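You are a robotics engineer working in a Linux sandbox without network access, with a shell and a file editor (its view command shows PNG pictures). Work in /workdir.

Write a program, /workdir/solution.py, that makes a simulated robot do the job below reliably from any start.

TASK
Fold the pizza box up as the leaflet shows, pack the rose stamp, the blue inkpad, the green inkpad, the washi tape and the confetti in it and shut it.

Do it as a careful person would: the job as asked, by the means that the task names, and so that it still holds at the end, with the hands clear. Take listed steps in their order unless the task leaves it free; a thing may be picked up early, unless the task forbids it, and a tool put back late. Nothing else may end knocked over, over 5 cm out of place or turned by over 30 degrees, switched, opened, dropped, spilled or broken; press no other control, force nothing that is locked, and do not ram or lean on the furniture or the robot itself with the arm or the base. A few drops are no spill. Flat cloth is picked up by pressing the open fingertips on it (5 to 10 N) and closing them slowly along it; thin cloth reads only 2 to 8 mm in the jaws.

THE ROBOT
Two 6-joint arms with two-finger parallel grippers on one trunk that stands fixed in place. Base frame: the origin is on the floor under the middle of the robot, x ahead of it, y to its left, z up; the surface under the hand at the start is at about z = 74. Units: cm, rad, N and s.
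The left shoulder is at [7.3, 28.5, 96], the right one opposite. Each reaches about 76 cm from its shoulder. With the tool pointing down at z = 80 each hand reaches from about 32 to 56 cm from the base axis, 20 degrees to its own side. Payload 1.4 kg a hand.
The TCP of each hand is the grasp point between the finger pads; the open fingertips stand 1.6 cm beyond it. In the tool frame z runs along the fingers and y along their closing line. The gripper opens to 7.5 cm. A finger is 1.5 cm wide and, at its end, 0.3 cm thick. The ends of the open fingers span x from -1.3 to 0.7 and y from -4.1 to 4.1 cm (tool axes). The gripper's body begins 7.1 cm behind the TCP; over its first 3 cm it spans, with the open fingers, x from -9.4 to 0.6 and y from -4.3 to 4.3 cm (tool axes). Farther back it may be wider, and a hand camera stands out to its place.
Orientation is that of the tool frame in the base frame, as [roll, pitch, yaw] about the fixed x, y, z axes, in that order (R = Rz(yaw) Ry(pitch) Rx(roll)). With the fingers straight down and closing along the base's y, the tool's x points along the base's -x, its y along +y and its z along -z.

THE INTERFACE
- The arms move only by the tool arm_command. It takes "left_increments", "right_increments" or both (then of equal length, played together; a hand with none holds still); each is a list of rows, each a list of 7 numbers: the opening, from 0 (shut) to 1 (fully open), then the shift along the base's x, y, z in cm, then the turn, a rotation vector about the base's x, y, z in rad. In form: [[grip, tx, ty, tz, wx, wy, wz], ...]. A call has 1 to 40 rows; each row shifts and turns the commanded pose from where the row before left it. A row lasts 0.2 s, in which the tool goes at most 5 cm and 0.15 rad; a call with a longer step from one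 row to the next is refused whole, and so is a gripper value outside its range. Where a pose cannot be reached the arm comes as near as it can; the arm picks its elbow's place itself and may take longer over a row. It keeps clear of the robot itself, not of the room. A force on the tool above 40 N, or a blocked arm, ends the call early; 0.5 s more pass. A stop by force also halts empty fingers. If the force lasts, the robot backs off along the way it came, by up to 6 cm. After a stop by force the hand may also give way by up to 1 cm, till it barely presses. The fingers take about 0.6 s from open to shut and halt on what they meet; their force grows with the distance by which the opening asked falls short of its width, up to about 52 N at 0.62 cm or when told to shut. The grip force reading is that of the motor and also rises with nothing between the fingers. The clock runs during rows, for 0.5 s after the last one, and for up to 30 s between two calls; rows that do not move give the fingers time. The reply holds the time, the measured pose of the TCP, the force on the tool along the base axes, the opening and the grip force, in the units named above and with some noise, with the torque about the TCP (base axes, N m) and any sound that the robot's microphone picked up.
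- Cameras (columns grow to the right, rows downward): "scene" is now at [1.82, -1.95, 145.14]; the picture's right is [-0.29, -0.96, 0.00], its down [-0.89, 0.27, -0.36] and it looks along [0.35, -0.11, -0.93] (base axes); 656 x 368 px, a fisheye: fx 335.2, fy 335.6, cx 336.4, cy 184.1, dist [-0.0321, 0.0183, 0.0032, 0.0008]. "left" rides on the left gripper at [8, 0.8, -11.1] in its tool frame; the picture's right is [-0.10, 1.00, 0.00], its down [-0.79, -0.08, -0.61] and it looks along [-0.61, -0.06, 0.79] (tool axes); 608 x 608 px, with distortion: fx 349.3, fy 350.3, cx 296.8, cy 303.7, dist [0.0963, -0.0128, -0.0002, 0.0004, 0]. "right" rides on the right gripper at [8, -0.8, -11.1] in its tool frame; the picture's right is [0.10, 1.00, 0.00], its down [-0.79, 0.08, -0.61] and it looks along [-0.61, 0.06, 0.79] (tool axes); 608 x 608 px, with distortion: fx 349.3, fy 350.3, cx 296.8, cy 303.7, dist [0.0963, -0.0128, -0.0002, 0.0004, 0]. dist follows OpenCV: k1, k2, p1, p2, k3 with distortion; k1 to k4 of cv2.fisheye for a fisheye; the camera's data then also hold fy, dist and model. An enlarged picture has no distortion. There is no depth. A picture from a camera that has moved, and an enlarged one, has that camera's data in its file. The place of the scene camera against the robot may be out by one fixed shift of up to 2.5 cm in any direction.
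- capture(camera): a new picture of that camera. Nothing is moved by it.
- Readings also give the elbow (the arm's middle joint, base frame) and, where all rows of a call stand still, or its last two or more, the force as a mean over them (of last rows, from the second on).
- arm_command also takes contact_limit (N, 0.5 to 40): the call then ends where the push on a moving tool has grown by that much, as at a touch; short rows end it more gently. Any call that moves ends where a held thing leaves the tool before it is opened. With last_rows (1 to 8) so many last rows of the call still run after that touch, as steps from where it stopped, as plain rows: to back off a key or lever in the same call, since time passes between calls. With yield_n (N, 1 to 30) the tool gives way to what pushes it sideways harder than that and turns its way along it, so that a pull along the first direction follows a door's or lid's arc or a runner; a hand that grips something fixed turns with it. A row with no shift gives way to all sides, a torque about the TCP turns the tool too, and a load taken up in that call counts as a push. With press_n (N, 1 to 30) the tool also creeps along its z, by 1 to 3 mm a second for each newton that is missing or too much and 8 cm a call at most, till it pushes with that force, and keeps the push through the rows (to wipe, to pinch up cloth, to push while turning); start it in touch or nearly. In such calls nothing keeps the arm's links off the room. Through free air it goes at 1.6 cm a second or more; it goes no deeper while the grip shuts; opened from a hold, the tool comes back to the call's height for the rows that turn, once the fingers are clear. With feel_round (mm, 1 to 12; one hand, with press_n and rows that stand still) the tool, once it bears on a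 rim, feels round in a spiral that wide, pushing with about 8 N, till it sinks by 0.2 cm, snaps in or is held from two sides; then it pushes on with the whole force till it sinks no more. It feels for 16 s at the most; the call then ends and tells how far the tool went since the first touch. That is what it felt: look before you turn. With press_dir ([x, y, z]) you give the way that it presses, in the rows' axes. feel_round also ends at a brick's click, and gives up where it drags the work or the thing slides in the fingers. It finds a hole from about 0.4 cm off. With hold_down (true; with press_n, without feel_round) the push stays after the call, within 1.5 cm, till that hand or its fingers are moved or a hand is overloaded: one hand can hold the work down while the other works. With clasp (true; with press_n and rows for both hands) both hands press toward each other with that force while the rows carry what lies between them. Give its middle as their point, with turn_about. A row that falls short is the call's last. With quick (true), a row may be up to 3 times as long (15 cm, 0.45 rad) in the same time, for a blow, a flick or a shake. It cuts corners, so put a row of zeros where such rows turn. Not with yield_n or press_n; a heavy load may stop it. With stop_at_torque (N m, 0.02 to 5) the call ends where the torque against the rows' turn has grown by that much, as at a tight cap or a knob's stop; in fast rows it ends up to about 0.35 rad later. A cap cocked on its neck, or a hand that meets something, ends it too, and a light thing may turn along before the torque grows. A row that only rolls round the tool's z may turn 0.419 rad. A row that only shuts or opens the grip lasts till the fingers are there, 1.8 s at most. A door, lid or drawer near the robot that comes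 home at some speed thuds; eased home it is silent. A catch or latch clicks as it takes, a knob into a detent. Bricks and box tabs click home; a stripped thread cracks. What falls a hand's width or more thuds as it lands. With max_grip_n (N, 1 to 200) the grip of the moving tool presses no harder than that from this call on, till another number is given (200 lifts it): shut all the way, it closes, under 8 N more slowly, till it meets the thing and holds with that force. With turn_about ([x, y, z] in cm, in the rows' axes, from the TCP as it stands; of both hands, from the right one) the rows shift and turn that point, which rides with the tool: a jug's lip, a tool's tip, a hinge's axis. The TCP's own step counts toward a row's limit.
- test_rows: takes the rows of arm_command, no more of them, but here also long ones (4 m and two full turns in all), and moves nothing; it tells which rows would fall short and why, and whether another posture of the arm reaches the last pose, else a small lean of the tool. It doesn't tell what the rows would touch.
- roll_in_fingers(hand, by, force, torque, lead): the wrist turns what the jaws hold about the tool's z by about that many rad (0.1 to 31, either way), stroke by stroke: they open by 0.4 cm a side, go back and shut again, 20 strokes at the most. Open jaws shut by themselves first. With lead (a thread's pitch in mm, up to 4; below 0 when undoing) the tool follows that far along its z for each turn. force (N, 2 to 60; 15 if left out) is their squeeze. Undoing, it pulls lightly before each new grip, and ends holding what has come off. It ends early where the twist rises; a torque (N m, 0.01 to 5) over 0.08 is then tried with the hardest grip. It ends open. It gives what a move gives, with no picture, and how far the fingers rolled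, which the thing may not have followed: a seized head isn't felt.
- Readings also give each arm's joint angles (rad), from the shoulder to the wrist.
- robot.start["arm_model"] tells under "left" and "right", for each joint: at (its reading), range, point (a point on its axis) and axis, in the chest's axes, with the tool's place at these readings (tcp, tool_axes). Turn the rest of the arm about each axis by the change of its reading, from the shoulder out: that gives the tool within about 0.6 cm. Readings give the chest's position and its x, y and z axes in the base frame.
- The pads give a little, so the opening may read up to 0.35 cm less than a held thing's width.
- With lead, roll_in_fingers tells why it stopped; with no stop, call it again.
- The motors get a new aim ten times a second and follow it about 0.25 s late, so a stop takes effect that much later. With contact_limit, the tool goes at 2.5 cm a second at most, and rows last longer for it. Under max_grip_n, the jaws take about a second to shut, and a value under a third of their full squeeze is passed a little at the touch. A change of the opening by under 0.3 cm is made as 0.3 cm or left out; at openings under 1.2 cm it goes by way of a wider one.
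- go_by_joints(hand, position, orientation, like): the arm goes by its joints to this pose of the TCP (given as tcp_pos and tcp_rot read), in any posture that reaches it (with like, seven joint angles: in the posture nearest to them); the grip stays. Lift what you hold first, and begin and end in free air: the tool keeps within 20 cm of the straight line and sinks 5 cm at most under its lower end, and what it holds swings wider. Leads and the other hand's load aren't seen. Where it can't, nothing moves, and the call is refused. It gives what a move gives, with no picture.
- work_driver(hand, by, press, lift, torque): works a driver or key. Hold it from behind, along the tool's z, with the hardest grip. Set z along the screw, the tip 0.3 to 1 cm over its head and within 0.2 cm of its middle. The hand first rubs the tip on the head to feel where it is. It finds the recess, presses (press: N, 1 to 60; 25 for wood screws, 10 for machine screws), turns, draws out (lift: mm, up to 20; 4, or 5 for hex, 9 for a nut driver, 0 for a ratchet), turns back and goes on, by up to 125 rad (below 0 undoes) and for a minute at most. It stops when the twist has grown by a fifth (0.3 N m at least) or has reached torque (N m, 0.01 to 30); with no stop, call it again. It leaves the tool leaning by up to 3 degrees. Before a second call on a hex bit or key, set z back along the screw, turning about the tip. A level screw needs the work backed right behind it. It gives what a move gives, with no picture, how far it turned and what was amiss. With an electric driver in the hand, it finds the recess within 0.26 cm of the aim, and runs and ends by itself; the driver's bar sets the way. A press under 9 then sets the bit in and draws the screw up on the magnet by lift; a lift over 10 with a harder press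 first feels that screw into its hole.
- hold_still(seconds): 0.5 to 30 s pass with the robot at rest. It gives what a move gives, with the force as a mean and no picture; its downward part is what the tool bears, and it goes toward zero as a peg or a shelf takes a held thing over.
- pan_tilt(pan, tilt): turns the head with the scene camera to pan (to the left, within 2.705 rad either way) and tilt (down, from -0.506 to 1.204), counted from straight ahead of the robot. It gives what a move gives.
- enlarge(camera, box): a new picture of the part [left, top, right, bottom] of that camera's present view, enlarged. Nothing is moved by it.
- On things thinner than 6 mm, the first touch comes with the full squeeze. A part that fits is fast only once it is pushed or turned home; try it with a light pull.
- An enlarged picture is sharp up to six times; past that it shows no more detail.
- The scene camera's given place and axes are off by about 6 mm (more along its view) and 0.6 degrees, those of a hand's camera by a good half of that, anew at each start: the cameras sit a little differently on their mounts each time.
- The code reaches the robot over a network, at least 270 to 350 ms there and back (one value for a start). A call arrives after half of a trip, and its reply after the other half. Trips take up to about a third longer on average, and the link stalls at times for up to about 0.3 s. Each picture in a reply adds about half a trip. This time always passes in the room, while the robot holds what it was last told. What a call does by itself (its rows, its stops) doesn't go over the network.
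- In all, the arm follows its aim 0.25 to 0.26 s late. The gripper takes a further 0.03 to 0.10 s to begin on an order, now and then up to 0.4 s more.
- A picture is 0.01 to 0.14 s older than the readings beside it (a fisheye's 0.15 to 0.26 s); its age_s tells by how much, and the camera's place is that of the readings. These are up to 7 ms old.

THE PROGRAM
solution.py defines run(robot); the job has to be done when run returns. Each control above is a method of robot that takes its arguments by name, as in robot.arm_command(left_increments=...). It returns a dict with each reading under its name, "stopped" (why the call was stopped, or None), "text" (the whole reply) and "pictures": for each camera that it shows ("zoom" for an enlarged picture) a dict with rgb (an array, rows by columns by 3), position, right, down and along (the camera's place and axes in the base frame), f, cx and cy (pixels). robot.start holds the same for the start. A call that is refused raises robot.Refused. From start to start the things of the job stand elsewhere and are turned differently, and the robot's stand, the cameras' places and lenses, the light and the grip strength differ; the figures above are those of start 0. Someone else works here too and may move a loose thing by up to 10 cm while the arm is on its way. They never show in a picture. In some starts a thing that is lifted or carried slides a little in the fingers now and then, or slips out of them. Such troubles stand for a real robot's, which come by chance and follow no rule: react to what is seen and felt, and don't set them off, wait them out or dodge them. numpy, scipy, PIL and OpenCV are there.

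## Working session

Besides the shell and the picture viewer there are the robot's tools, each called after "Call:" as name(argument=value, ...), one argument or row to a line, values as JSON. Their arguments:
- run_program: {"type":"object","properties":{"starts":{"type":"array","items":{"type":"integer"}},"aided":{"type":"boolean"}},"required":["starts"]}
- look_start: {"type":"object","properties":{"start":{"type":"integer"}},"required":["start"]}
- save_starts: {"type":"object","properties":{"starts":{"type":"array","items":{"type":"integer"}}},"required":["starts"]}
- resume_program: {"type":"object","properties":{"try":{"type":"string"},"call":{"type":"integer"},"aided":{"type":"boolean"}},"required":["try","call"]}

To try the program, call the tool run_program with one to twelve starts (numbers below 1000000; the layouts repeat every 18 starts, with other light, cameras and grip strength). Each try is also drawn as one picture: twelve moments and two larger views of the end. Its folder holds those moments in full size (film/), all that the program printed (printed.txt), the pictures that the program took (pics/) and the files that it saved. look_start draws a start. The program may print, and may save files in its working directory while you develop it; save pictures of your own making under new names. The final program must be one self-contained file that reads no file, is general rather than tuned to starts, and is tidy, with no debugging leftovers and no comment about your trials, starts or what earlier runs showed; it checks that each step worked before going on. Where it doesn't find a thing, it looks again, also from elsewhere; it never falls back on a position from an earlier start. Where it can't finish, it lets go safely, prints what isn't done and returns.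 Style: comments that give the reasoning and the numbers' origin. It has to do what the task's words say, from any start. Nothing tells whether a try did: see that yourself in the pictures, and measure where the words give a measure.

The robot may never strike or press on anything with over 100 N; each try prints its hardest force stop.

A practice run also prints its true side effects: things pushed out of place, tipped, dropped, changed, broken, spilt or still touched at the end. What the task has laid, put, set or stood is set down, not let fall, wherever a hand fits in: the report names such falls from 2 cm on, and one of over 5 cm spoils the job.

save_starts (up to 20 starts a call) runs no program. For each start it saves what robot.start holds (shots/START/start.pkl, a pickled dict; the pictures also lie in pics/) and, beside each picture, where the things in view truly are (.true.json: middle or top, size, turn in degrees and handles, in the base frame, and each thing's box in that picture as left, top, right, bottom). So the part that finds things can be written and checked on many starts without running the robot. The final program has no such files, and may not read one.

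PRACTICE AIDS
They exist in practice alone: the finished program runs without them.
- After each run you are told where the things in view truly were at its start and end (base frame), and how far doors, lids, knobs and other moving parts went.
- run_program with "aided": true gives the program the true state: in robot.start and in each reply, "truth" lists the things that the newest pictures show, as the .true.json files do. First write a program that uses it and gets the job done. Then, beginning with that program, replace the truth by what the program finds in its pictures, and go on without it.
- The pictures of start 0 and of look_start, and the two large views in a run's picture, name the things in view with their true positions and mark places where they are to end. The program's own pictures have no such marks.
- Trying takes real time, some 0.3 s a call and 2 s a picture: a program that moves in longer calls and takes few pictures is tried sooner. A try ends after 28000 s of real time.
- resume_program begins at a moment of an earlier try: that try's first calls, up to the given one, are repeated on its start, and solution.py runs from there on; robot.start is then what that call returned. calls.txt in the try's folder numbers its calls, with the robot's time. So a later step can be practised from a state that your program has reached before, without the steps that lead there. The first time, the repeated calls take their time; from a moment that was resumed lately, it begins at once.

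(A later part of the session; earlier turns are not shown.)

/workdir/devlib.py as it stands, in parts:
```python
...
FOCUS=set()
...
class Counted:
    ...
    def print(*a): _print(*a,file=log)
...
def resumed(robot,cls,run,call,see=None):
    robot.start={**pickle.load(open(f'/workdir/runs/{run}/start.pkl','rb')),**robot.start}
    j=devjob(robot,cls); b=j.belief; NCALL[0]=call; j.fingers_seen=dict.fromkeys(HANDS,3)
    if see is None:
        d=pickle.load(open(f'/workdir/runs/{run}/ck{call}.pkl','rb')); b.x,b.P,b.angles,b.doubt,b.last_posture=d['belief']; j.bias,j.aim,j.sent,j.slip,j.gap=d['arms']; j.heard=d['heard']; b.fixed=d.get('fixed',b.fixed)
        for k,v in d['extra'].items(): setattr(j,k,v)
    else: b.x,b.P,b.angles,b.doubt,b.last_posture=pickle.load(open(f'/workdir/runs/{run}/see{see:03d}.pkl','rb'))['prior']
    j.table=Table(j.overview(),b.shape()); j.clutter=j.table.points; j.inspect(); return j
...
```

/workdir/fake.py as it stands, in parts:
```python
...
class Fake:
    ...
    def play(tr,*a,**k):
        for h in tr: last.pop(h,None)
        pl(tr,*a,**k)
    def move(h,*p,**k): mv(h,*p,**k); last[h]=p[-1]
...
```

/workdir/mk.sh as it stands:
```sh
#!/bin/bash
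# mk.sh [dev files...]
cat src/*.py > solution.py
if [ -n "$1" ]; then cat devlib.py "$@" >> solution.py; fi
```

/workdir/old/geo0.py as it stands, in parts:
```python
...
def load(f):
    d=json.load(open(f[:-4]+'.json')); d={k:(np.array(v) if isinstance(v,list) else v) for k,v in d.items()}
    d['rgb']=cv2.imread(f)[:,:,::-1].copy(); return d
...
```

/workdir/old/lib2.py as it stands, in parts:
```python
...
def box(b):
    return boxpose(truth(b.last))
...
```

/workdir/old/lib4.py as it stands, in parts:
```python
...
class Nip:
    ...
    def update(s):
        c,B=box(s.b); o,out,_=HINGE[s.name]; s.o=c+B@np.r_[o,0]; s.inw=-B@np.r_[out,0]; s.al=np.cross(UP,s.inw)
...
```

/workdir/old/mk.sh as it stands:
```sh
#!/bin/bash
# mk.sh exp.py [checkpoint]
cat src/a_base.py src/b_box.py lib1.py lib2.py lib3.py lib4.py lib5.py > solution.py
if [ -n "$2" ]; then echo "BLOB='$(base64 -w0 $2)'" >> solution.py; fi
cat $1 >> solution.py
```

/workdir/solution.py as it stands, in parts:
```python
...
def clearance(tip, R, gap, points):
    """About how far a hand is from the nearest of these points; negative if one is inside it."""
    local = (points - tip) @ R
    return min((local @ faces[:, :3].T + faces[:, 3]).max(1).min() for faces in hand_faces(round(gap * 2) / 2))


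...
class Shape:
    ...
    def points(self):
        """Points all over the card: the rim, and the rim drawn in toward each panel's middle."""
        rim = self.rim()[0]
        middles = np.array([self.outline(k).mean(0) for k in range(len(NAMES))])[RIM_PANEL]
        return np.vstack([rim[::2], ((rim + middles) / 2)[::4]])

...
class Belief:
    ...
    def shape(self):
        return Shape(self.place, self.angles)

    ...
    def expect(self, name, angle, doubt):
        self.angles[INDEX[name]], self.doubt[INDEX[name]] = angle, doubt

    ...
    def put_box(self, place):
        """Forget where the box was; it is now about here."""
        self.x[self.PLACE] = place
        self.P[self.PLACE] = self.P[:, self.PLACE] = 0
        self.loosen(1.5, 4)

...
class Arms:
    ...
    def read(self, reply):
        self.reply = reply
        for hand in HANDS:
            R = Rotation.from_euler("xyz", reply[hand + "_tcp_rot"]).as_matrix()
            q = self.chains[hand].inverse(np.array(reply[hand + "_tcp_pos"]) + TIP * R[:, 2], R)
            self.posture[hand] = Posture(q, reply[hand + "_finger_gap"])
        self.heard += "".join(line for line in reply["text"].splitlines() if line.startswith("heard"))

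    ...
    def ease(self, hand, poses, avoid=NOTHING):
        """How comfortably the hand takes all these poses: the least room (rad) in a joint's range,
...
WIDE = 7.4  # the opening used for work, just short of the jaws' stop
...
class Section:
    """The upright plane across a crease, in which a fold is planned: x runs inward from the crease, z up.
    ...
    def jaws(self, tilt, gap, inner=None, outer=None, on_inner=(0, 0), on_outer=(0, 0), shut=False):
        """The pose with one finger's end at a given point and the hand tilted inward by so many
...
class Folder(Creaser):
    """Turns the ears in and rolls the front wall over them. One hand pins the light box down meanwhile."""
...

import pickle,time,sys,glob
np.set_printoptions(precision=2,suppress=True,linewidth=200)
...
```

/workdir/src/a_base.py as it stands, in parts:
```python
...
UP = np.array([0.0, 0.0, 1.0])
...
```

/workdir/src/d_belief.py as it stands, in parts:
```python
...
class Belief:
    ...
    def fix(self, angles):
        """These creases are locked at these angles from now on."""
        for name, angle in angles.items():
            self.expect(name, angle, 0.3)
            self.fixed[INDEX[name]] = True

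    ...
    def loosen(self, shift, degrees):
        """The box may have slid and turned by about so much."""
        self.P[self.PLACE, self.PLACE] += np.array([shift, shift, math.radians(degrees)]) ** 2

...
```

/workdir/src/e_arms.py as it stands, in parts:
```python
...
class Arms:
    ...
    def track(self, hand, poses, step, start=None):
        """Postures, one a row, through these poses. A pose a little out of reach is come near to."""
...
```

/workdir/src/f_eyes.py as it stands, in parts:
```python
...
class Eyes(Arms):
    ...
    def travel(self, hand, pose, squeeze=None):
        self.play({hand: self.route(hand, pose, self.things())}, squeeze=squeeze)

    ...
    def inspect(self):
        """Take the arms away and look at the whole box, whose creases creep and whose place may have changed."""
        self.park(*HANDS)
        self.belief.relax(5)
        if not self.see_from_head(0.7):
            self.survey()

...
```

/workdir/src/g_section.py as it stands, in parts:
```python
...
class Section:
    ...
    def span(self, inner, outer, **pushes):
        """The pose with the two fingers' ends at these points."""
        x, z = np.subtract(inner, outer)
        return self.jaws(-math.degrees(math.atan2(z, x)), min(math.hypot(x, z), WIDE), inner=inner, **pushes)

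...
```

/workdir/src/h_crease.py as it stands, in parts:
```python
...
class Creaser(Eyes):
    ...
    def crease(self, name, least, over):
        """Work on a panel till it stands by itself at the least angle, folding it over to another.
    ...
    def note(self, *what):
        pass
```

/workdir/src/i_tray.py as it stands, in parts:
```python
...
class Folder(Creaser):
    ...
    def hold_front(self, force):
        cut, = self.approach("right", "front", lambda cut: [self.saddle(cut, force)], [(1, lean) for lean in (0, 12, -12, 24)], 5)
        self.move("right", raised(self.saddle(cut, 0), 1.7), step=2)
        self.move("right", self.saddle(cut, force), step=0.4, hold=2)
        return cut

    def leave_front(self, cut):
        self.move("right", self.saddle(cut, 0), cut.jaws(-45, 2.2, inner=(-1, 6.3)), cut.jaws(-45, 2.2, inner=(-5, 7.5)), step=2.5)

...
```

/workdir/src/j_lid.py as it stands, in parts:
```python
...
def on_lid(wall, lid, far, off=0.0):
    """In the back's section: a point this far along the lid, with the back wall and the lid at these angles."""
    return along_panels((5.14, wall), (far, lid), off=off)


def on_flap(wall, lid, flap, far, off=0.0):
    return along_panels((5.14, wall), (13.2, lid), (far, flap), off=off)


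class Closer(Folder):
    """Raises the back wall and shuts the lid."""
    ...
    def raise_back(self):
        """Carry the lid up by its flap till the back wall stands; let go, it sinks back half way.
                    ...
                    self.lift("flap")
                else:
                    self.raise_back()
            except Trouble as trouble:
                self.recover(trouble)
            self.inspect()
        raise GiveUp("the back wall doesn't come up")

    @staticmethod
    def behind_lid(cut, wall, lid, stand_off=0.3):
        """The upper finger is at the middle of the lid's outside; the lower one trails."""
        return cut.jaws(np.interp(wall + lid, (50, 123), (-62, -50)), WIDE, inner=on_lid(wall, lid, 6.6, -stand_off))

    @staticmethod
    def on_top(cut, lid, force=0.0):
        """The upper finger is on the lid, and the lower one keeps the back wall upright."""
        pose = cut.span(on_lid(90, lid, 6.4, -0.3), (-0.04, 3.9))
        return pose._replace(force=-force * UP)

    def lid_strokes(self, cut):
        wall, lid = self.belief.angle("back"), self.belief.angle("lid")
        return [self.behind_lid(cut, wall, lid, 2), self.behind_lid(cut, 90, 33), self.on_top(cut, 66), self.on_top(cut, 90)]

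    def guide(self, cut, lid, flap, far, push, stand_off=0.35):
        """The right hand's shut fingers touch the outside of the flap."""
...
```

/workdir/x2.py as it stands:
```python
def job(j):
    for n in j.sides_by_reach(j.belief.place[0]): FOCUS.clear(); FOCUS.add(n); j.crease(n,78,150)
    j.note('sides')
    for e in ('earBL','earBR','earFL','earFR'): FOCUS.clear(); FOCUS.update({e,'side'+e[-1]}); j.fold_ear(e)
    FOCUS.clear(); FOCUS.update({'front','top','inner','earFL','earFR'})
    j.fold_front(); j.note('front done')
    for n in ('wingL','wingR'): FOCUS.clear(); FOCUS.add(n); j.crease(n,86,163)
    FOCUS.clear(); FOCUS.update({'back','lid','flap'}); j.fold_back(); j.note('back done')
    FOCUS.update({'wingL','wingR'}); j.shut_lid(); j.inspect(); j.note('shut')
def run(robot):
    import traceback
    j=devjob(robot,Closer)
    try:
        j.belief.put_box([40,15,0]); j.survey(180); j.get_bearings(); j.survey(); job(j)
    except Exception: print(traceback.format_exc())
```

```bash
cd /workdir && ls runs/071_start13 runs/072_start13 | head -120; grep -n "wing\|flap" runs/071_start13/log.txt | tail -60
```

```text
runs/071_start13:
calls.txt
ck278.pkl
ck300.pkl
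ck311.pkl
ck322.pkl
ck332.pkl
ck343.pkl
ck352.pkl
ck363.pkl
ck374.pkl
ck385.pkl
ck395.pkl
ck406.pkl
ck417.pkl
ck428.pkl
ck449.pkl
ck458.pkl
ck479.pkl
ck488.pkl
ck509.pkl
ck528.pkl
ck537.pkl
ck558.pkl
ck571.pkl
ck580.pkl
ck601.pkl
ck610.pkl
ck631.pkl
film
film.png
log.txt
pics
printed.txt
see000.jpg
see000.pkl
see001.jpg
see001.pkl
see002.jpg
see002.pkl
see003.jpg
see003.pkl
see004.jpg
see004.pkl
see005.jpg
see005.pkl
see006.jpg
see006.pkl
see007.jpg
see007.pkl
see008.jpg
see008.pkl
see009.jpg
see009.pkl
see010.jpg
see010.pkl
see011.jpg
see011.pkl
see012.jpg
see012.pkl
see013.jpg
see013.pkl
see014.jpg
see014.pkl
see015.jpg
see015.pkl
see016.jpg
see016.pkl
see017.jpg
see017.pkl
see018.jpg
see018.pkl
see019.jpg
see019.pkl
see020.jpg
see020.pkl
see021.jpg
see021.pkl
see022.jpg
see022.pkl
see023.jpg
see023.pkl
see024.jpg
see024.pkl
see025.jpg
see025.pkl
see026.jpg
see026.pkl
see027.jpg
see027.pkl
see028.jpg
see028.pkl
see029.jpg
see029.pkl
see030.jpg
see030.pkl
see031.jpg
see031.pkl
see032.jpg
see032.pkl
see033.jpg
see033.pkl
see034.jpg
see034.pkl
see035.jpg
see035.pkl
see036.jpg
see036.pkl
see037.jpg
see037.pkl
see038.jpg
see038.pkl
see039.jpg
see039.pkl
see040.jpg
see040.pkl
see041.jpg
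see041.pkl
see042.jpg
see042.pkl
67:1008/436 pinch 0.17 -25 [] 30 | flap=61 lid=1 back=0 [40.2 14.4 -2]
68:1008/436 raise 0.37 | flap=61 lid=1 back=0 [40.2 14.4 -2]
69:1013/437 lid up | flap=28 lid=84 back=0 [40.3 13.6 -1]
70:   see#31 scene False [164 423] {'flap': 10, 'lid': -24, 'back': 44} [-1 6.4 -0.1]
71:1031/449 settle [40.49 8.97 -0.05] 4.26 [40 15.25 -0.04] 0.03 | flap=35 lid=29 back=-1 [40.9 8.7 -2]
72:1031/449 style sideL [1 0 0 -12 -12] 0.59 | flap=35 lid=29 back=-1 [40.9 8.7 -2]
73:1045/453 pinch 0.17 -12 [-12] 0 | flap=35 lid=29 back=-1 [40.5 8.6 -3]
74:1056/458 style front [1 0] 0.43 | flap=35 lid=30 back=-1 [39.9 14.9 -2]
76:1068/462 style flap [-1 30 0 -25] 0.37 | flap=35 lid=30 back=-1 [39.9 14.7 -2]
78:1077/466 pinch 0.17 -25 [] 30 | flap=60 lid=6 back=-1 [39.8 14.6 -2]
79:1077/466 raise 0.37 | flap=60 lid=6 back=-1 [39.8 14.6 -2]
80:1082/467 lid up | flap=27 lid=86 back=-1 [39.9 13.2 -2]
81:   see#37 scene False [139 470] {'flap': 16, 'lid': -24, 'back': 44} [-1.5 6.9 -0.1]
82:1100/479 settle [40.61 8.39 -0.04] 10.85 [40 15.25 -0.04] 0.03 | flap=29 lid=29 back=-1 [41 8.2 -2]
83:1100/479 style sideL [1 0 0 -12 -12] 0.59 | flap=29 lid=29 back=-1 [41 8.2 -2]
84:1114/483 pinch 0.17 -12 [-12] 0 | flap=29 lid=29 back=-1 [40.7 8.1 -2]
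85:1124/488 style front [1 0] 0.44 | flap=29 lid=30 back=-1 [39.7 15.1 -1]
87:1137/492 style flap [-1 30 0 -25] 0.35 | flap=29 lid=30 back=-2 [39.6 14.5 -1]
88:   see#42 left True [66 107] {'front': -8, 'flap': -6} [-0.6 1.1 1.3]
89:1145/496 pinch 0.17 -25 [] 30 | flap=61 lid=6 back=-2 [39.9 14.3 -3]
90:1145/496 raise 0.35 | flap=61 lid=6 back=-2 [39.9 14.3 -3]
91:1150/497 lid up | flap=25 lid=88 back=-2 [40.3 13.8 -1]
92:   see#43 scene False [159 420] {'flap': 10, 'lid': -24, 'back': 45} [-1.3 6.2 -1.7]
93:1168/509 style front [1 0] 0.39 | flap=35 lid=29 back=-2 [40.6 9.1 0]
94:1182/513 style flap [-1 38 0 -25] 0.32 | flap=35 lid=29 back=-2 [40.6 8.9 0]
95:1190/517 pinch 0.17 -25 [] 38 | flap=60 lid=6 back=-2 [40.6 8.9 0]
96:1190/517 raise 0.32 | flap=60 lid=6 back=-2 [40.6 8.9 0]
101:   see#47 scene False [93 276] {'flap': 10, 'lid': -30} [-0.3 6.5 -15.4]
102:1207/528 settle [39.97 3.14 0.26] 161.32 [40 15.25 -0.04] 0.03 | flap=34 lid=34 back=-2 [40.5 2.9 15]
103:1207/528 style sideL [1 0 0 -12 -12] 0.57 | flap=34 lid=34 back=-2 [40.5 2.9 15]
104:1220/532 pinch 0.17 -12 [-12] 0 | flap=34 lid=34 back=-1 [40 3 16]
105:1232/537 style front [1 0] 0.72 | flap=34 lid=30 back=-0 [39.6 15.2 -1]
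107:1245/541 style flap [-1 30 0 -25] 0.33 | flap=34 lid=30 back=-2 [39.6 14.8 0]
109:1253/545 pinch 0.17 -25 [] 30 | flap=58 lid=7 back=-2 [39.5 14.7 0]
110:1253/545 raise 0.33 | flap=58 lid=7 back=-2 [39.5 14.7 0]
111:1258/546 lid up | flap=22 lid=87 back=-2 [39.6 14 -1]
112:   see#53 scene False [167 424] {'flap': 10, 'lid': -24, 'back': 44} [-0.7 6 0.3]
113:1276/558 style front [1 0] 0.45 | flap=35 lid=29 back=-1 [39.9 9.4 -1]
114:1290/562 style flap [-1 38 0 -25] 0.32 | flap=35 lid=29 back=-2 [39.9 9 0]
115:1299/566 pinch 0.17 -25 [] 38 | flap=60 lid=7 back=-2 [39.8 8.8 0]
116:1299/566 raise 0.32 | flap=60 lid=7 back=-2 [39.8 8.8 0]
121:1311/571 settle [40.19 7.43 -0.01] 6.47 [40 15.25 -0.04] 0.03 | flap=35 lid=27 back=-1 [40.7 7.2 -1]
122:1311/571 style sideL [1 0 0 -12 -12] 0.59 | flap=35 lid=27 back=-1 [40.7 7.2 -1]
123:1323/575 pinch 0.17 -12 [-12] 0 | flap=35 lid=27 back=-1 [40.2 7.2 -1]
124:1334/580 style front [1 0] 0.52 | flap=35 lid=27 back=-1 [39.5 14.9 -2]
126:1346/584 style flap [-1 30 0 -25] 0.34 | flap=35 lid=27 back=-1 [39.4 14.5 -2]
128:1355/588 pinch 0.17 -25 [] 30 | flap=54 lid=12 back=-1 [39.2 14.6 -1]
129:1355/588 raise 0.34 | flap=54 lid=12 back=-1 [39.2 14.6 -1]
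130:1360/589 lid up | flap=21 lid=86 back=-1 [39.4 13.9 -3]
131:   see#62 scene False [160 421] {'flap': 10, 'lid': -22, 'back': 44} [-0.4 5.7 1.3]
132:1378/601 settle [38.92 9.67 -0.05] 4.05 [40 15.25 -0.04] 0.03 | flap=35 lid=27 back=-1 [39.4 9.4 -3]
133:1378/601 style sideL [1 0 0 -12 -12] 0.52 | flap=35 lid=27 back=-1 [39.4 9.4 -3]
134:1392/605 pinch 0.17 -12 [-12] 0 | flap=35 lid=27 back=-1 [39.1 9.2 -3]
135:1402/610 style front [1 0] 0.53 | flap=35 lid=28 back=-0 [39.7 15 -1]
137:1416/614 style flap [-1 30 0 -25] 0.34 | flap=35 lid=28 back=-0 [39.8 15.1 -1]
139:1424/618 pinch 0.17 -25 [] 30 | flap=56 lid=11 back=-0 [39.7 15.7 -1]
140:1424/618 raise 0.34 | flap=56 lid=11 back=-0 [39.7 15.7 -1]
141:1429/619 lid up | flap=22 lid=85 back=-0 [39.6 14 -1]
142:   see#68 scene False [160 421] {'flap': 10, 'lid': -19, 'back': 44} [-0.3 6 -0.3]
148:    FOCUS.clear(); FOCUS.update({'back','lid','flap'}); j.fold_back(); j.note('back done')
```

View /workdir/start0/pics/000_scene.png

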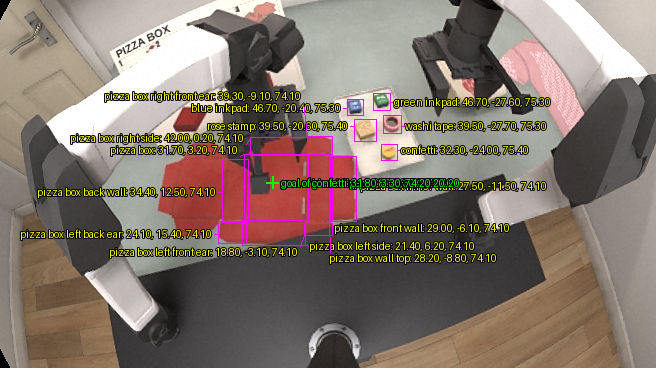

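```bash
cd /workdir && sed -n 1,68p runs/071_start13/log.txt; python - <<'E'
import pickle,glob
for f in sorted(glob.glob('runs/071_start13/see0[0-3]*.pkl')):
    d=pickle.load(open(f,'rb')); a=d['angles']
    print(f[-10:],d['camera'],{k:round(a[k]) for k in ('wingL','wingR','flap','lid','back') if k in a})
E
```

```text
634/278 front is [40.07 3.84 0.11]  | earFL=88 [39.4 19.2 -3]
634/278 front [1 20] 0.25 | earFL=88 [39.4 19.2 -3]
634/278 style sideL [1 33 3.2 -12] 0.14 | earFL=88 [39.4 19.2 -3]
646/282 pinch 0.17 -12 [] 33 | earFL=88 front=41 top=1 [39.3 19.2 -3]
664/290 shut 0.71 | earFL=90 front=90 top=73 inner=107 earFR=90 sideR=89 [39.3 19.3 -3]
668/292 leaning | earFL=90 front=90 top=82 inner=99 earFR=90 sideR=89 [39.2 19.2 -3]
675/294 press 4  | earFL=90 front=90 top=84 inner=96 earFR=90 sideR=89 [39.2 19.2 -3]
678/295 press 8 heard: click, click | earFL=90 front=90 top=84 inner=95 earFR=90 sideR=89 [39.2 19.2 -3]
688/300 front done | earFL=90 front=90 top=84 inner=95 earFR=90 sideR=89 [39.2 19.1 -3]
688/300 angle wingL 0.05 | wingL=0 [39.2 19.1 -3]
688/300 style wingL [1 0 0 40] 0.19 | wingL=0 [39.2 19.1 -3]
698/304 touch [-0.67 -0.24 0.11] | wingL=0 [39.2 19.1 -3]
707/306 lift 4.96 [[0.15 -0.01] [-4.81 -0.22]] 40 0 | wingL=0 [39.1 19.1 -3]
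709/307 lifted 4.08 | wingL=13 [39.2 19.1 -4]
717/311 angle wingL 13.29 | wingL=13 [39.2 19.1 -4]
717/311 style wingL [1 0 0 40] 0.18 | wingL=13 [39.2 19.1 -4]
728/315 touch [-0.66 -0.35 0.07] | wingL=13 [39.2 19.1 -4]
736/317 lift 4.79 [[0.1 -0.06] [-4.69 -0.24]] 40 0 | wingL=13 [39.1 19.1 -4]
738/318 lifted 3.94 | wingL=53 [39.3 19 -5]
746/322 angle wingL 22.66 | wingL=23 [39.3 19 -5]
746/322 style wingL [1 0 0 -20 38] 0.11 | wingL=23 [39.3 19 -5]
759/326 pinch 0.17 -20 [38] 0 | wingL=67 [39.8 19.4 -5]
762/327 bent | wingL=126 [39.7 19.3 -4]
773/332 angle wingL 64.28 | wingL=65 [39.4 19.3 -5]
773/332 style wingL [1 0 0] 0.23 | wingL=65 [39.4 19.3 -5]
783/336 touch [-0.41 -0.33 0.04] | wingL=64 [39.4 19.3 -5]
788/339 nip 4.59 163 5 0 | wingL=155 [39.2 19.3 -5]
797/343 angle wingL 80.31 | wingL=81 [39.2 19.3 -5]
797/343 settle [38.81 19.5 -0.09] 4.11 [40 15.25 -0.04] 0.03 | wingL=81 [39.2 19.3 -5]
797/343 style sideL [1 0 0 -12 -12] 0.47 | wingL=81 [39.2 19.3 -5]
809/347 pinch 0.17 -12 [-12] 0 | wingL=81 [38.9 19.5 -5]
819/352 style wingL [1 0 0] 0.39 | wingL=81 [39.9 15.4 -3]
829/356 touch [-0.4 -0.24 0.04] | wingL=81 [39.9 15.4 -3]
834/359 nip 4.59 166 6 0 | wingL=162 [39.6 15.3 -3]
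843/363 angle wingL 87.66 | wingL=89 [39.6 15.3 -3]
843/363 angle wingR 0.26 | wingR=1 [39.6 15.3 -3]
843/363 style wingR [1 0 0 40] 0.45 | wingR=1 [39.6 15.3 -3]
852/367 touch [-0.19 0.11 -0.02] | wingR=1 [39.6 15.3 -3]
860/369 lift 5.98 [[1.04 -0.08] [-4.93 -0.32]] 40 0 | wingR=1 [40.1 15.3 -3]
862/370 lifted 4.93 | wingR=13 [40 15.3 -3]
868/374 angle wingR 13.96 | wingR=13 [40 15.3 -3]
868/374 style wingR [1 0 0 40] 0.44 | wingR=13 [40 15.3 -3]
877/378 touch [-0.2 0.07 0] | wingR=13 [40 15.3 -3]
886/380 lift 5.85 [[0.85 -0.06] [-4.99 -0.3]] 40 0 | wingR=13 [40.7 15.3 -3]
888/381 lifted 4.59 | wingR=23 [40.3 15.2 -2]
895/385 angle wingR 20.41 | wingR=23 [40.3 15.2 -2]
895/385 style wingR [1 0 0 -12 38] 0.11 | wingR=23 [40.3 15.2 -2]
905/389 pinch 0.17 -12 [38] 0 | wingR=77 [40.2 15.1 -1]
908/390 bent | wingR=127 [40.8 15.3 -2]
916/395 angle wingR 63.54 | wingR=65 [40.7 15.2 -1]
916/395 style wingR [1 0 0] 0.56 | wingR=65 [40.7 15.2 -1]
925/399 touch [-0.48 0.04 -0.08] | wingR=65 [40.6 15.2 -1]
930/402 nip 4.59 163 5 0 | wingR=166 [40.7 15.3 -1]
936/406 angle wingR 86.91 | wingR=88 [40.6 15.2 -1]
936/406 style flap [-1 0 0 40] 0.45 | flap=0 lid=0 back=-0 [40.6 15.2 -1]
945/410 touch [-0.1 -0 0.06] | flap=0 lid=0 back=-0 [40.6 15.2 -1]
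953/412 lift 5.78 [[0.7 -0.01] [-5.07 -0.21]] 40 0 | flap=0 lid=0 back=-0 [40.6 15.8 -1]
955/413 lifted 4.79 | flap=10 lid=0 back=-0 [40.6 15.5 -1]
961/417 style flap [-1 0 0 40] 0.45 | flap=10 lid=0 back=-0 [40.3 15 -1]
970/421 touch [-0.2 -0.11 0.03] | flap=10 lid=0 back=-0 [40.3 15 -1]
978/423 lift 5.85 [[0.59 -0.01] [-5.25 -0.21]] 40 0 | flap=10 lid=-0 back=-0 [40.3 15.7 -2]
981/424 lifted 4.66 | flap=22 lid=0 back=-0 [40.3 15 -2]
986/428 style front [1 0] 0.43 | flap=22 lid=-0 back=0 [40.3 14.9 -2]
   see#29 right True [159 237] {'front': -8, 'earFR': 7} [-0.4 0.2 -0.1]
1000/432 style flap [-1 30 0 -25] 0.37 | flap=22 lid=-0 back=0 [40.3 14.9 -2]
   see#30 left True [107 128] {'front': -8, 'earFR': 7} [-0.4 0.3 -0.1]
1008/436 pinch 0.17 -25 [] 30 | flap=61 lid=1 back=0 [40.2 14.4 -2]
1008/436 raise 0.37 | flap=61 lid=1 back=0 [40.2 14.4 -2]
see000.pkl scene {'wingL': 0, 'wingR': 1, 'flap': 0, 'lid': 0, 'back': 0}
see001.pkl left {'wingL': 0, 'back': 0}
see002.pkl left {'wingL': 0, 'back': 0}
see003.pkl right {'back': 0}
see004.pkl scene {'wingL': 0, 'wingR': 1, 'flap': 0, 'lid': 0, 'back': 0}
see005.pkl left {'wingL': 0, 'wingR': 1, 'flap': 0, 'lid': 0, 'back': 0}
see006.pkl scene {'wingL': 13, 'wingR': 1, 'flap': 0, 'lid': 0, 'back': 0}
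see007.pkl left {'wingL': 13, 'wingR': 1, 'flap': 0, 'lid': 0, 'back': 0}
see008.pkl scene {'wingL': 23, 'wingR': 1, 'flap': 0, 'lid': 0, 'back': 0}
see009.pkl left {'wingL': 23, 'wingR': 1, 'flap': 0, 'lid': 0, 'back': 0}
see010.pkl scene {'wingL': 65, 'wingR': 1, 'flap': 0, 'lid': 0, 'back': 0}
see011.pkl left {'wingL': 65, 'wingR': 1, 'flap': 0, 'lid': 0, 'back': 0}
see012.pkl scene {'wingL': 81, 'wingR': 1, 'flap': 0, 'lid': 0, 'back': 0}
see013.pkl left {'back': 0}
see014.pkl scene {'wingL': 81, 'wingR': 1, 'flap': 0, 'lid': 0, 'back': 0}
see015.pkl left {'wingL': 81, 'wingR': 1, 'flap': 0, 'lid': 0, 'back': 0}
see016.pkl scene {'wingL': 89, 'wingR': 1, 'flap': 0, 'lid': 0, 'back': 0}
see017.pkl left {'wingL': 89, 'wingR': 1, 'flap': 0, 'lid': 0, 'back': 0}
see018.pkl scene {'wingL': 89, 'wingR': 13, 'flap': 0, 'lid': 0, 'back': 0}
see019.pkl left {'wingL': 89, 'wingR': 13, 'flap': 0, 'lid': 0, 'back': 0}
see020.pkl scene {'wingL': 88, 'wingR': 23, 'flap': 0, 'lid': 0, 'back': 0}
see021.pkl left {'wingL': 88, 'wingR': 23, 'flap': 0, 'lid': 0, 'back': 0}
see022.pkl scene {'wingL': 88, 'wingR': 65, 'flap': 0, 'lid': 0, 'back': 0}
see023.pkl left {'wingL': 88, 'wingR': 65, 'flap': 0, 'lid': 0, 'back': 0}
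see024.pkl scene {'wingL': 88, 'wingR': 88, 'flap': 0, 'lid': 0, 'back': 0}
see025.pkl left {'wingL': 88, 'wingR': 88, 'flap': 0, 'lid': 0, 'back': 0}
see026.pkl scene {'wingL': 88, 'wingR': 76, 'flap': 10, 'lid': 0, 'back': 0}
see027.pkl left {'wingL': 88, 'wingR': 76, 'flap': 10, 'lid': 0, 'back': 0}
see028.pkl scene {'wingL': 88, 'wingR': 70, 'flap': 22, 'lid': 0, 'back': 0}
see029.pkl right {}
see030.pkl left {'flap': 22, 'lid': 0}
see031.pkl scene {'wingL': 88, 'wingR': 70, 'flap': 35, 'lid': 29, 'back': -1}
see032.pkl scene {'wingL': 88, 'wingR': 70, 'flap': 35, 'lid': 29, 'back': -1}
see033.pkl left {'back': -1}
see034.pkl scene {'wingL': 88, 'wingR': 70, 'flap': 35, 'lid': 30, 'back': -1}
see035.pkl right {'back': -1}
see036.pkl left {'wingL': 88, 'flap': 35, 'lid': 31}
see037.pkl scene {'wingL': 88, 'wingR': 70, 'flap': 29, 'lid': 29, 'back': -1}
see038.pkl scene {'wingL': 88, 'wingR': 70, 'flap': 29, 'lid': 29, 'back': -1}
see039.pkl left {'back': -1}
```

```bash
cd /workdir && python - <<'E'
import re
s=open('src/j_lid.py').read()
old=s[s.index("    @staticmethod\n    def behind_lid"):s.index("    @staticmethod\n    def on_top")]
new='''    @staticmethod
    def behind_lid(cut, wall, lid, stand_off=0.3):
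        """The upper finger is at the lid's outside. Under a low lid there is room only for the shut,
        nearly level jaws at its far end; as it rises, they slide to its middle and open."""
        tilt, gap, far = (np.interp(wall + lid, (20, 35, 50, 70, 123), values) for values in (
            (-84, -76, -66, -59, -50), (0, 0, 2, WIDE, WIDE), (12, 11.5, 9, 6.6, 6.6)))
        return cut.jaws(tilt, gap, inner=on_lid(wall, lid, far, -stand_off))

'''
s=s.replace(old,new)
open('src/j_lid.py','w').write(s)
E
cat fake.py t8.py | head -80
cat > t9.py <<'E'
import pickle,sys
exec(open('solution.py').read().split("import pickle,time")[0])
np.set_printoptions(precision=2,suppress=True)
class R: pass
r=R(); r.start=pickle.load(open('shots/13/start.pkl','rb'))
j=Closer(r); b=j.belief; b.put_box([40,15,-0.03]); b.x[9:]=b.x[9:]
ang=dict(Folder.LOCKED,wingL=88,wingR=88,flap=43,earBL=88,earBR=88)
for wall,lid in ((20,0),(25,0),(30,0),(40,2),(50,4),(60,6),(80,8),(90,15),(90,33),(48,35)):
    for k,v in dict(ang,back=wall,lid=lid).items(): b.expect(k,v,1)
    pts=b.shape().points()
    out=[]
    for side,lean in ((-1,0),(-1,15),(-1,25),(-1,35),(1,0),(1,-15),(1,15)):
        cut=Section(b.place,'back',side,lean); p=j.behind_lid(cut,wall,lid,0.3); p2=j.behind_lid(cut,wall,lid,2)
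        out.append(f"{j.ease('left',[p]):.2f}/{j.ease('left',[p2]):.2f}/{clearance(*p[:3],pts):.1f}")
    print(wall,lid,out)
E
./mk.sh; python t9.py
```

```text
from lib import *
import traceback
class Fake:
    class Refused(Exception): pass
    def __init__(s,start):
        s.start=start; s.r={k:v for k,v in start.items() if k!='pictures'}; s.t=0; s.force=200; s.pose={h:(np.array(s.r[h+'_tcp_pos'],float),Rotation.from_euler('xyz',s.r[h+'_tcp_rot']).as_matrix()) for h in HANDS}
    def arm_command(s,max_grip_n=None,**k):
        s.force=max_grip_n or s.force; s.r=dict(s.r,text='heard: click, click' if s.force==45 else '',stopped=None)
        for h in HANDS:
            rows=k.get(h+'_increments')
            if not rows: continue
            assert 1<=len(rows)<=40
            p,R=s.pose[h]
            for g,*d in rows:
                assert np.linalg.norm(d[:3])<=5 and np.linalg.norm(d[3:])<=.15 and 0<=g<=1,(g,d)
                p=p+d[:3]; R=turn(d[3:])@R
            s.pose[h]=p,R; n=len(rows)
            s.r[h+'_tcp_pos']=p; s.r[h+'_tcp_rot']=Rotation.from_matrix(R).as_euler('xyz')
            s.r[h+'_finger_gap']=max(g*7.5,s.held(h))
        s.t+=.2*n+.9; s.r['time']=s.t; return s.r
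    def held(s,h): return {12:5.7,45:.72}.get(s.force,.16)
    def hold_still(s,seconds): return s.r
    def pan_tilt(s,**k): return s.r
def fakejob(k,cls,place=None):
    d=pickle.load(open(glob.glob(f'runs/057_start{k}/sv.pkl')[0],'rb')); st=pickle.load(open(f'shots/{k}/start.pkl','rb'))
    j=cls(Fake(st)); v=View.__new__(View); v.__dict__=dict(d['head']); j.head=v
    j.belief.x[:3]=d['x'][:3]; j.table=Table(v,j.belief.shape()); j.clutter=j.table.points
    if place is not None: j.belief.x[:3]=place
    j.see=lambda hand:True; j.see_from_head=lambda share=0:True
    j.note=lambda *w:print(f'{j.robot.t:.0f}',*map(fm,w))
    def land(hand,pose): j.move(hand,raised(pose,1.2),pose)
    j.land=land
    last={}; mv,pl,ps=j.move,j.play,j.pose
    def play(tr,*a,**k):
        for h in tr: last.pop(h,None)
        pl(tr,*a,**k)
    def move(h,*p,**k): mv(h,*p,**k); last[h]=p[-1]
    j.play,j.move,j.pose=play,move,lambda h: Pose(*last[h][:3]) if h in last else ps(h)
    return j
from fake import *
exec(open('x2.py').read())
k=int(sys.argv[1]); j=fakejob(k,Closer,eval(sys.argv[2]) if len(sys.argv)>2 else None)
def lift(name,_l=j.lift): a=j.belief.angle(name); _l(name); j.belief.expect(name,12 if a<5 else 22,1)
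j.lift=lift
t=time.process_time(); job(j); print('cpu',time.process_time()-t)
20 0 ['-1.07/-1.07/-0.0', '-0.71/-0.86/-0.0', '-0.42/-0.45/-0.0', '-0.08/-0.11/-0.1', '-0.55/-0.57/-0.0', '-0.29/-0.30/-0.1', '-1.00/-1.01/-0.0']
25 0 ['-0.98/-0.99/0.0', '-0.53/-0.57/0.0', '-0.25/-0.28/-0.0', '0.15/0.11/-0.0', '-0.46/-0.48/0.0', '-0.20/-0.21/-0.1', '-0.79/-0.89/0.0']
30 0 ['-0.90/-0.91/0.1', '-0.38/-0.41/0.1', '-0.09/-0.12/0.1', '0.16/0.17/0.1', '-0.39/-0.40/0.1', '-0.11/-0.12/-0.0', '-0.68/-0.72/0.1']
40 2 ['-0.40/-0.44/0.3', '0.02/-0.02/0.3', '0.30/0.32/0.2', '0.23/0.23/0.2', '-0.15/-0.17/0.3', '-0.04/-0.01/0.1', '-0.45/-0.46/0.3']
50 4 ['-0.08/-0.12/0.4', '0.38/0.32/0.4', '0.37/0.37/0.4', '0.33/0.32/0.2', '-0.11/-0.08/0.4', '-0.31/-0.25/0.2', '-0.24/-0.25/0.4']
60 6 ['0.13/0.08/0.9', '0.48/0.49/0.9', '0.43/0.43/0.8', '0.41/0.39/0.7', '-0.25/-0.21/0.9', '-0.49/-0.41/0.6', '-0.13/-0.11/0.9']
80 8 ['0.36/0.29/1.7', '0.53/0.54/1.8', '0.51/0.50/1.8', '0.41/0.44/1.6', '-0.48/-0.41/1.7', '-0.78/-0.68/1.3', '-0.30/-0.26/1.8']
90 15 ['0.51/0.43/2.1', '0.58/0.58/2.3', '0.57/0.57/2.2', '0.44/0.45/2.0', '-0.64/-0.57/2.1', '-0.98/-0.87/1.6', '-0.43/-0.39/2.4']
90 33 ['0.63/0.55/1.0', '0.64/0.64/1.0', '0.56/0.57/1.0', '0.42/0.43/0.9', '-0.78/-0.71/1.0', '-1.06/-1.02/1.0', '-0.55/-0.50/1.1']
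48 35 ['0.25/0.19/1.6', '0.53/0.54/1.7', '0.48/0.48/1.6', '0.41/0.43/1.4', '-0.35/-0.29/1.6', '-0.59/-0.50/1.2', '-0.22/-0.18/1.7']
```

```bash
cd /workdir && python - <<'E'
s=open('src/j_lid.py').read()
old=s[s.index("    @staticmethod\n    def behind_lid"):]
new='''    def behind_lid(self, wall, lid, stand_off=0.3):
        """The upper finger is at the lid's outside. Under a low lid there is room only for the shut,
        nearly level jaws at its far end; as it rises, they slide to its middle and open."""
        tilt, lean, gap, far = (np.interp(wall + lid, (20, 35, 50, 70, 123), values) for values in (
            (-84, -76, -66, -59, -50), (42, 33, 24, 17, 15), (0, 0, 2, WIDE, WIDE), (12, 11.5, 9, 6.6, 6.6)))
        return Section(self.belief.place, "back", -1, lean).jaws(tilt, gap, inner=on_lid(wall, lid, far, -stand_off))

    def on_top(self, lid, force=0.0):
        """The upper finger is on the lid, and the lower one keeps the back wall upright."""
        pose = Section(self.belief.place, "back", -1, 15).span(on_lid(90, lid, 6.4, -0.3), (-0.04, 3.9))
        return pose._replace(force=-force * UP)

    def guide(self, cut, lid, flap, far, push, stand_off=0.35):
        """The right hand's shut fingers touch the outside of the flap."""
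        x, z = on_flap(90, lid, flap, far, -stand_off)
        return cut.jaws(-48, 0, inner=(14.12 - x, z), on_inner=(push, 0))

    def shut_lid(self):
        """The left hand pushes the lid over from behind, while the right one holds the box.

        The flap must not be creased to a right angle, for only its spring against the inner wall
        keeps the lid down. It would land on the front wall, so the right hand tucks it in."""
        belief = self.belief
        front = self.hold_front(4)
        wall, lid = belief.angle("back"), belief.angle("lid")
        ready = self.behind_lid(wall, lid, 1.5)
        self.travel("left", ready._replace(tip=ready.tip - 5 * ready.R[:, 2]))
        way = [(max(w, wall), max(a, lid)) for w, a in ((35, 0), (47, 3), (64, 6), (80, 8), (90, 15), (90, 33))]
        for name, angle in (("back", 48), ("lid", 30)):
            belief.expect(name, angle, 20)
        self.move("left", ready, *[self.behind_lid(*stage) for stage in way[:3]], step=2)
        self.note("scooped")
        self.move("left", *[self.behind_lid(*stage) for stage in way[3:]], step=2)
        self.note("upright")
        self.move("left", self.on_top(50), self.on_top(66), step=1, hold=1)
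        self.note("half")
        self.leave_front(front)
        self.move("right", front.jaws(-48, 0, inner=(-6, 12)), front.jaws(-48, 0, inner=(-4, 14.5)), hold=1)
        self.note("off")
        lid, flap = 61, belief.angle("flap")
        self.move("right", self.guide(front, lid, flap, 3.2, 0, 1.5), step=2)
        for stage in ((lid, 70, 3.2, 0.7), (63, 85, 3.2, 1.4), (64, 98, 3.2, 2), (67, 112, 3.2, 2.5)):
            self.move("right", self.guide(front, *stage), step=1, hold=1)
            self.note("guide", stage)
        for top, tip, push in ((73, (2.06, 7.3), 2.5), (80, (1.76, 6.5), 2.3), (80, (1.16, 6.2), 2), (84, (0.56, 6.2), 1)):
            self.play({"left": self.track("left", [self.on_top(top, 1)], 1),
                       "right": self.track("right", [front.jaws(-48, 0, inner=tip, on_inner=(push, 0))], 1)}, hold=1)
            self.note("tuck", top, tip)
        self.move("right", front.jaws(-48, 0, inner=(-2, 7.5)), front.jaws(-48, 0, inner=(-5, 12)), step=2)
        self.move("left", self.on_top(87, 3), self.on_top(90, 3), self.on_top(92, 10), step=0.7, hold=2)
        self.note("pressed")
        down = self.on_top(90)
        self.move("left", *[down._replace(tip=down.tip + (x, z) @ (front.plane * [[-1], [1]]))
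                            for x, z in ((-0.7, 1.5), (-0.7, 6), (-6, 12))], step=2)
        for name, angle in (("back", 88), ("lid", 93), ("flap", 86), ("wingL", 90), ("wingR", 90)):
            belief.expect(name, angle, 5)
        belief.loosen(0.7, 2)
'''
s=s.replace(old,new)
open('src/j_lid.py','w').write(s)
E
cat > x4.py <<'E'
@guarded
def run(robot):
    j=resumed(robot,Closer,'071_start13',428); j.belief.fix(j.LOCKED)
    FOCUS.update({'wingR'}); j.crease('wingR',86,163)
    FOCUS.update({'back','lid','flap'}); j.raise_back(); j.inspect(); j.note('back done',j.belief.angles)
    if j.belief.angle('back')<20: return
    FOCUS.update({'wingL','wingR'}); j.shut_lid(); j.inspect(); j.note('shut',j.belief.angles)
E
./mk.sh x4.py; python t8.py 1 2>&1 | tail -25
```

```text
566 style flap [-1 0 0 40] 0.45
573 lift 5.7 [[0.87 -3.81] [-4.82 -4.04]] 40 0
576 lifted 5.7
581 pin [[0 2] -90 41 0] 0.12
590 style flap [-1 20 0 -25] 0.43
597 pinch 0.16 -25 [] 20
597 raise 0.43
603 lid up [-0.2 -0.3 0.3]
619 back done
619 style front [1 0] 0.72
635 scooped
637 upright
639 half
643 off
646 guide [61 70 3.2 0.7]
647 guide [63 85 3.2 1.4]
648 guide [64 98 3.2 2]
650 guide [67 112 3.2 2.5]
651 tuck 73 [2.06 7.3]
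653 tuck 80 [1.76 6.5]
654 tuck 80 [1.16 6.2]
655 tuck 84 [0.56 6.2]
660 pressed
667 shut
cpu 7.272524194
```

Call:
resume_program(
  try="071_start13",
  call=428,
  aided=true,
)

```text
start 13: the program ran to its end; ended at 1120 s after 68 calls; force stops 0; side effects: none; picture: runs/073_start13/film.png
truly, at the start (base frame, cm): pizza box middle [52.3, 23.0, 74.1], turned -2.0 degrees; rose stamp middle [45.7, -13.5, 75.4], turned 23.0 degrees; pizza box inside top [52.3, 23.1, 74.2], turned -2.0 degrees; blue inkpad middle [43.4, -6.7, 75.3], turned 14.0 degrees; green inkpad middle [50.2, -4.6, 75.3], turned 21.0 degrees; washi tape middle [52.5, -11.4, 75.3], turned 18.0 degrees; confetti middle [51.2, -19.4, 75.4], turned 18.0 degrees; pizza box left front ear middle [41.3, 13.7, 74.1], turned to -0.0 degrees (shut 90.0, open 0.0); pizza box left side middle [41.6, 23.3, 74.1], turned to -0.0 degrees (shut 90.0, open 0.0); pizza box front wall middle [52.0, 13.3, 74.1], turned to -0.0 degrees (shut 90.0, open 0.0); pizza box wall top middle [51.9, 10.5, 74.1], turned to -0.0 degrees (shut 90.0, open 0.0); pizza box left back ear middle [42.0, 32.9, 74.1], turned to 0.0 degrees (shut 90.0, open 0.0); pizza box inner wall middle [51.8, 7.6, 74.1], turned to -0.0 degrees (shut 90.0, open 0.0); pizza box back wall middle [52.7, 32.6, 74.1], turned to -0.0 degrees (shut 90.0, open 0.0); pizza box left lid wing middle [43.3, 42.5, 74.1], turned to 0.0 degrees (shut 90.0, open 0.0); pizza box right front ear middle [62.6, 12.9, 74.1], turned to -0.0 degrees (shut 90.0, open 0.0)
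truly, at the end (base frame, cm): pizza box middle [44.7, 6.1, 77.3], turned -5.0 degrees; rose stamp middle [45.7, -13.5, 75.4], turned 23.0 degrees; pizza box inside top [44.8, 6.3, 77.4], turned -5.0 degrees; blue inkpad middle [43.4, -6.7, 75.3], turned 14.0 degrees; green inkpad middle [50.3, -4.9, 75.3], turned 14.0 degrees; washi tape middle [52.5, -11.4, 75.3], turned 18.0 degrees; confetti middle [51.2, -19.4, 75.4], turned 18.0 degrees; pizza box left lid wing middle [38.5, 25.1, 76.1], turned to 88.1 degrees (shut 90.0, open 0.0); pizza box lid flap middle [46.9, 32.3, 75.6], turned to 42.2 degrees (shut 90.0, open 0.0); pizza box lid middle [46.2, 24.1, 74.2], turned to -0.8 degrees (shut 90.0, open 0.0)
truly, parts that move: pizza box left front ear turns from 90 (shut) to 0 (open) degrees: -0 at the start, -0 to 90 on the way, 89.6 at the end; pizza box left side turns from 90 (shut) to 0 (open) degrees: -0 at the start, -0 to 91.2 on the way, 91.1 at the end; pizza box front wall turns from 90 (shut) to 0 (open) degrees: -0 at the start, -0 to 90.5 on the way, 89.6 at the end; pizza box wall top turns from 90 (shut) to 0 (open) degrees: -0 at the start, -0 to 91.8 on the way, 84.1 at the end; pizza box left back ear turns from 90 (shut) to 0 (open) degrees: 0 at the start, 0 to 89.4 on the way, 88.8 at the end; pizza box inner wall turns from 90 (shut) to 0 (open) degrees: -0 at the start, -0 to 96.3 on the way, 96.3 at the end; pizza box back wall turns from 90 (shut) to 0 (open) degrees: -0 at the start, -0.1 to 84.4 on the way, 34.8 at the end; pizza box left lid wing turns from 90 (shut) to 0 (open) degrees: 0 at the start, 0 to 88.3 on the way, 88.1 at the end
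```

```bash
cd /workdir && cat runs/073_start13/log.txt; cat runs/073_start13/calls.txt | tail -45 | cut -c1-160
```

```text
988/431 angle wingR 68.99 | wingR=70 [40.3 14.9 -2]
988/431 style wingR [1 0 0] 0.56 | wingR=70 [40.3 14.9 -2]
997/435 touch [-0.4 0.2 -0.02] | wingR=70 [40.3 14.9 -2]
1002/438 nip 4.59 163 5 0 | wingR=165 [40.4 15 -2]
1009/442 angle wingR 91.38 | wingR=92 [40.3 15 -2]
1009/442 pin [[0 2] -90 41 0] 0.12 | flap=22 lid=0 wingR=92 back=-0 [40.3 15 -2]
1021/446 touch [-0.56 -0.43 0.19] | flap=22 lid=0 wingR=92 back=0 [40.3 15 -2]
1023/447 style flap [-1 20 0 -25] 0.41 | flap=22 lid=0 wingR=92 back=0 [40.3 15 -2]
1032/451 pinch 0.17 -25 [] 20 | flap=64 lid=0 wingR=92 back=0 [40.3 15 -2]
1032/451 raise 0.41 | flap=64 lid=0 wingR=92 back=0 [40.3 15 -2]
1037/452 lid up [-0.8 1.2 -2.7] | flap=26 lid=0 wingR=92 back=84 [40.3 15 -2]
1053/459 back done [0 89.51 84 96 28.32 2.13 42.34 89.5 89.53 89.5 87.67 89.07 87.16 89.5 91.4] | flap=43 lid=-0 wingR=92 back=30 [40.3 15 -2]
1053/459 style front [1 0] 0.43 | wingL=88 flap=43 lid=-0 wingR=92 back=30 [40.3 15 -2]
1072/465 scooped | wingL=88 flap=43 lid=4 wingR=92 back=63 [40.3 14.5 -2]
1074/466 upright | wingL=88 flap=43 lid=4 wingR=92 back=42 [40.2 14.1 0]
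1075/467 half | wingL=88 flap=43 lid=4 wingR=92 back=38 [39.9 13.7 3]
1079/469 off | wingL=88 flap=43 lid=4 wingR=92 back=38 [40.3 11.2 0]
1082/471 guide [61 70 3.2 0.7] | wingL=88 flap=43 lid=4 wingR=92 back=34 [40.6 15.3 0]
1083/472 guide [63 85 3.2 1.4] | wingL=88 flap=43 lid=4 wingR=92 back=34 [40.8 15.6 1]
1084/473 guide [64 98 3.2 2] | wingL=88 flap=43 lid=4 wingR=92 back=34 [41 16.1 1]
1086/474 guide [67 112 3.2 2.5] | wingL=88 flap=43 lid=4 wingR=92 back=34 [41.2 16.7 1]
1087/475 tuck 73 [2.06 7.3] | wingL=88 flap=43 lid=4 wingR=92 back=34 [41.1 16.5 1]
1089/476 tuck 80 [1.76 6.5] | wingL=88 flap=43 lid=4 wingR=92 back=35 [41.2 15.7 0]
1090/477 tuck 80 [1.16 6.2] | wingL=88 flap=43 lid=4 wingR=92 back=35 [41.2 15.6 0]
1092/478 tuck 84 [0.56 6.2] | wingL=88 flap=43 lid=4 wingR=92 back=35 [41 14.5 0]
1096/480 pressed | wingL=88 flap=43 lid=4 wingR=92 back=35 [40.2 10.3 1]
   see#7 scene False [12 217] {'flap': 44, 'lid': 94} [-4.7 9.2 3.1]
   see#8 scene False [55 204] {'flap': 44, 'lid': 94} [1.7 1.9 13.1]
   see#9 scene False [65 213] {'flap': 44, 'lid': 94} [2.1 1.9 -167]
   see#10 scene False [57 191] {'flap': 44, 'lid': 94} [1.7 1.5 13.1]
Traceback (most recent call last):
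  File "solution.py", line 1924, in run
    try: f(robot)
         ~^^^^^^^
  File "solution.py", line 1936, in run
    FOCUS.update({'wingL','wingR'}); j.shut_lid(); j.inspect(); j.note('shut',j.belief.angles)
                                                   ~~~~~~~~~^^
  File "solution.py", line 1910, in _dinspect
    _inspect(s); b=s.belief
    ~~~~~~~~^^^
  File "solution.py", line 1069, in inspect
    self.survey()
    ~~~~~~~~~~~^^
  File "solution.py", line 1062, in survey
    raise GiveUp("the box can't be found")
<run_path>.GiveUp: the box can't be found

452 1037.1 s arm_command
453 1039.5 s arm_command
454 1040.9 s arm_command
455 1042.2 s arm_command
456 1044.5 s arm_command
457 1046.9 s arm_command
458 1052.9 s arm_command
459 1053.2 s enlarge
460 1059.5 s arm_command
461 1059.7 s capture
462 1061.2 s arm_command
463 1064.8 s arm_command
464 1068.8 s arm_command
465 1071.7 s arm_command
466 1073.5 s arm_command
467 1075.3 s arm_command
468 1077.3 s arm_command
469 1078.9 s arm_command
470 1080.2 s arm_command
471 1081.8 s arm_command
472 1083.2 s arm_command
473 1084.5 s arm_command
474 1085.9 s arm_command
475 1087.1 s arm_command
476 1088.8 s arm_command
477 1090.1 s arm_command
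478 1092.0 s arm_command
479 1093.8 s arm_command
480 1096.4 s arm_command
481 1099.4 s arm_command
482 1103.9 s arm_command
483 1104.2 s enlarge
484 1106.1 s arm_command
485 1107.5 s pan_tilt
486 1108.7 s hold_still
487 1109.0 s capture
488 1109.6 s enlarge
489 1111.9 s pan_tilt
490 1113.2 s hold_still
491 1113.5 s capture
492 1114.4 s enlarge
493 1117.3 s pan_tilt
494 1118.6 s hold_still
495 1118.9 s capture
496 1119.7 s enlarge
```

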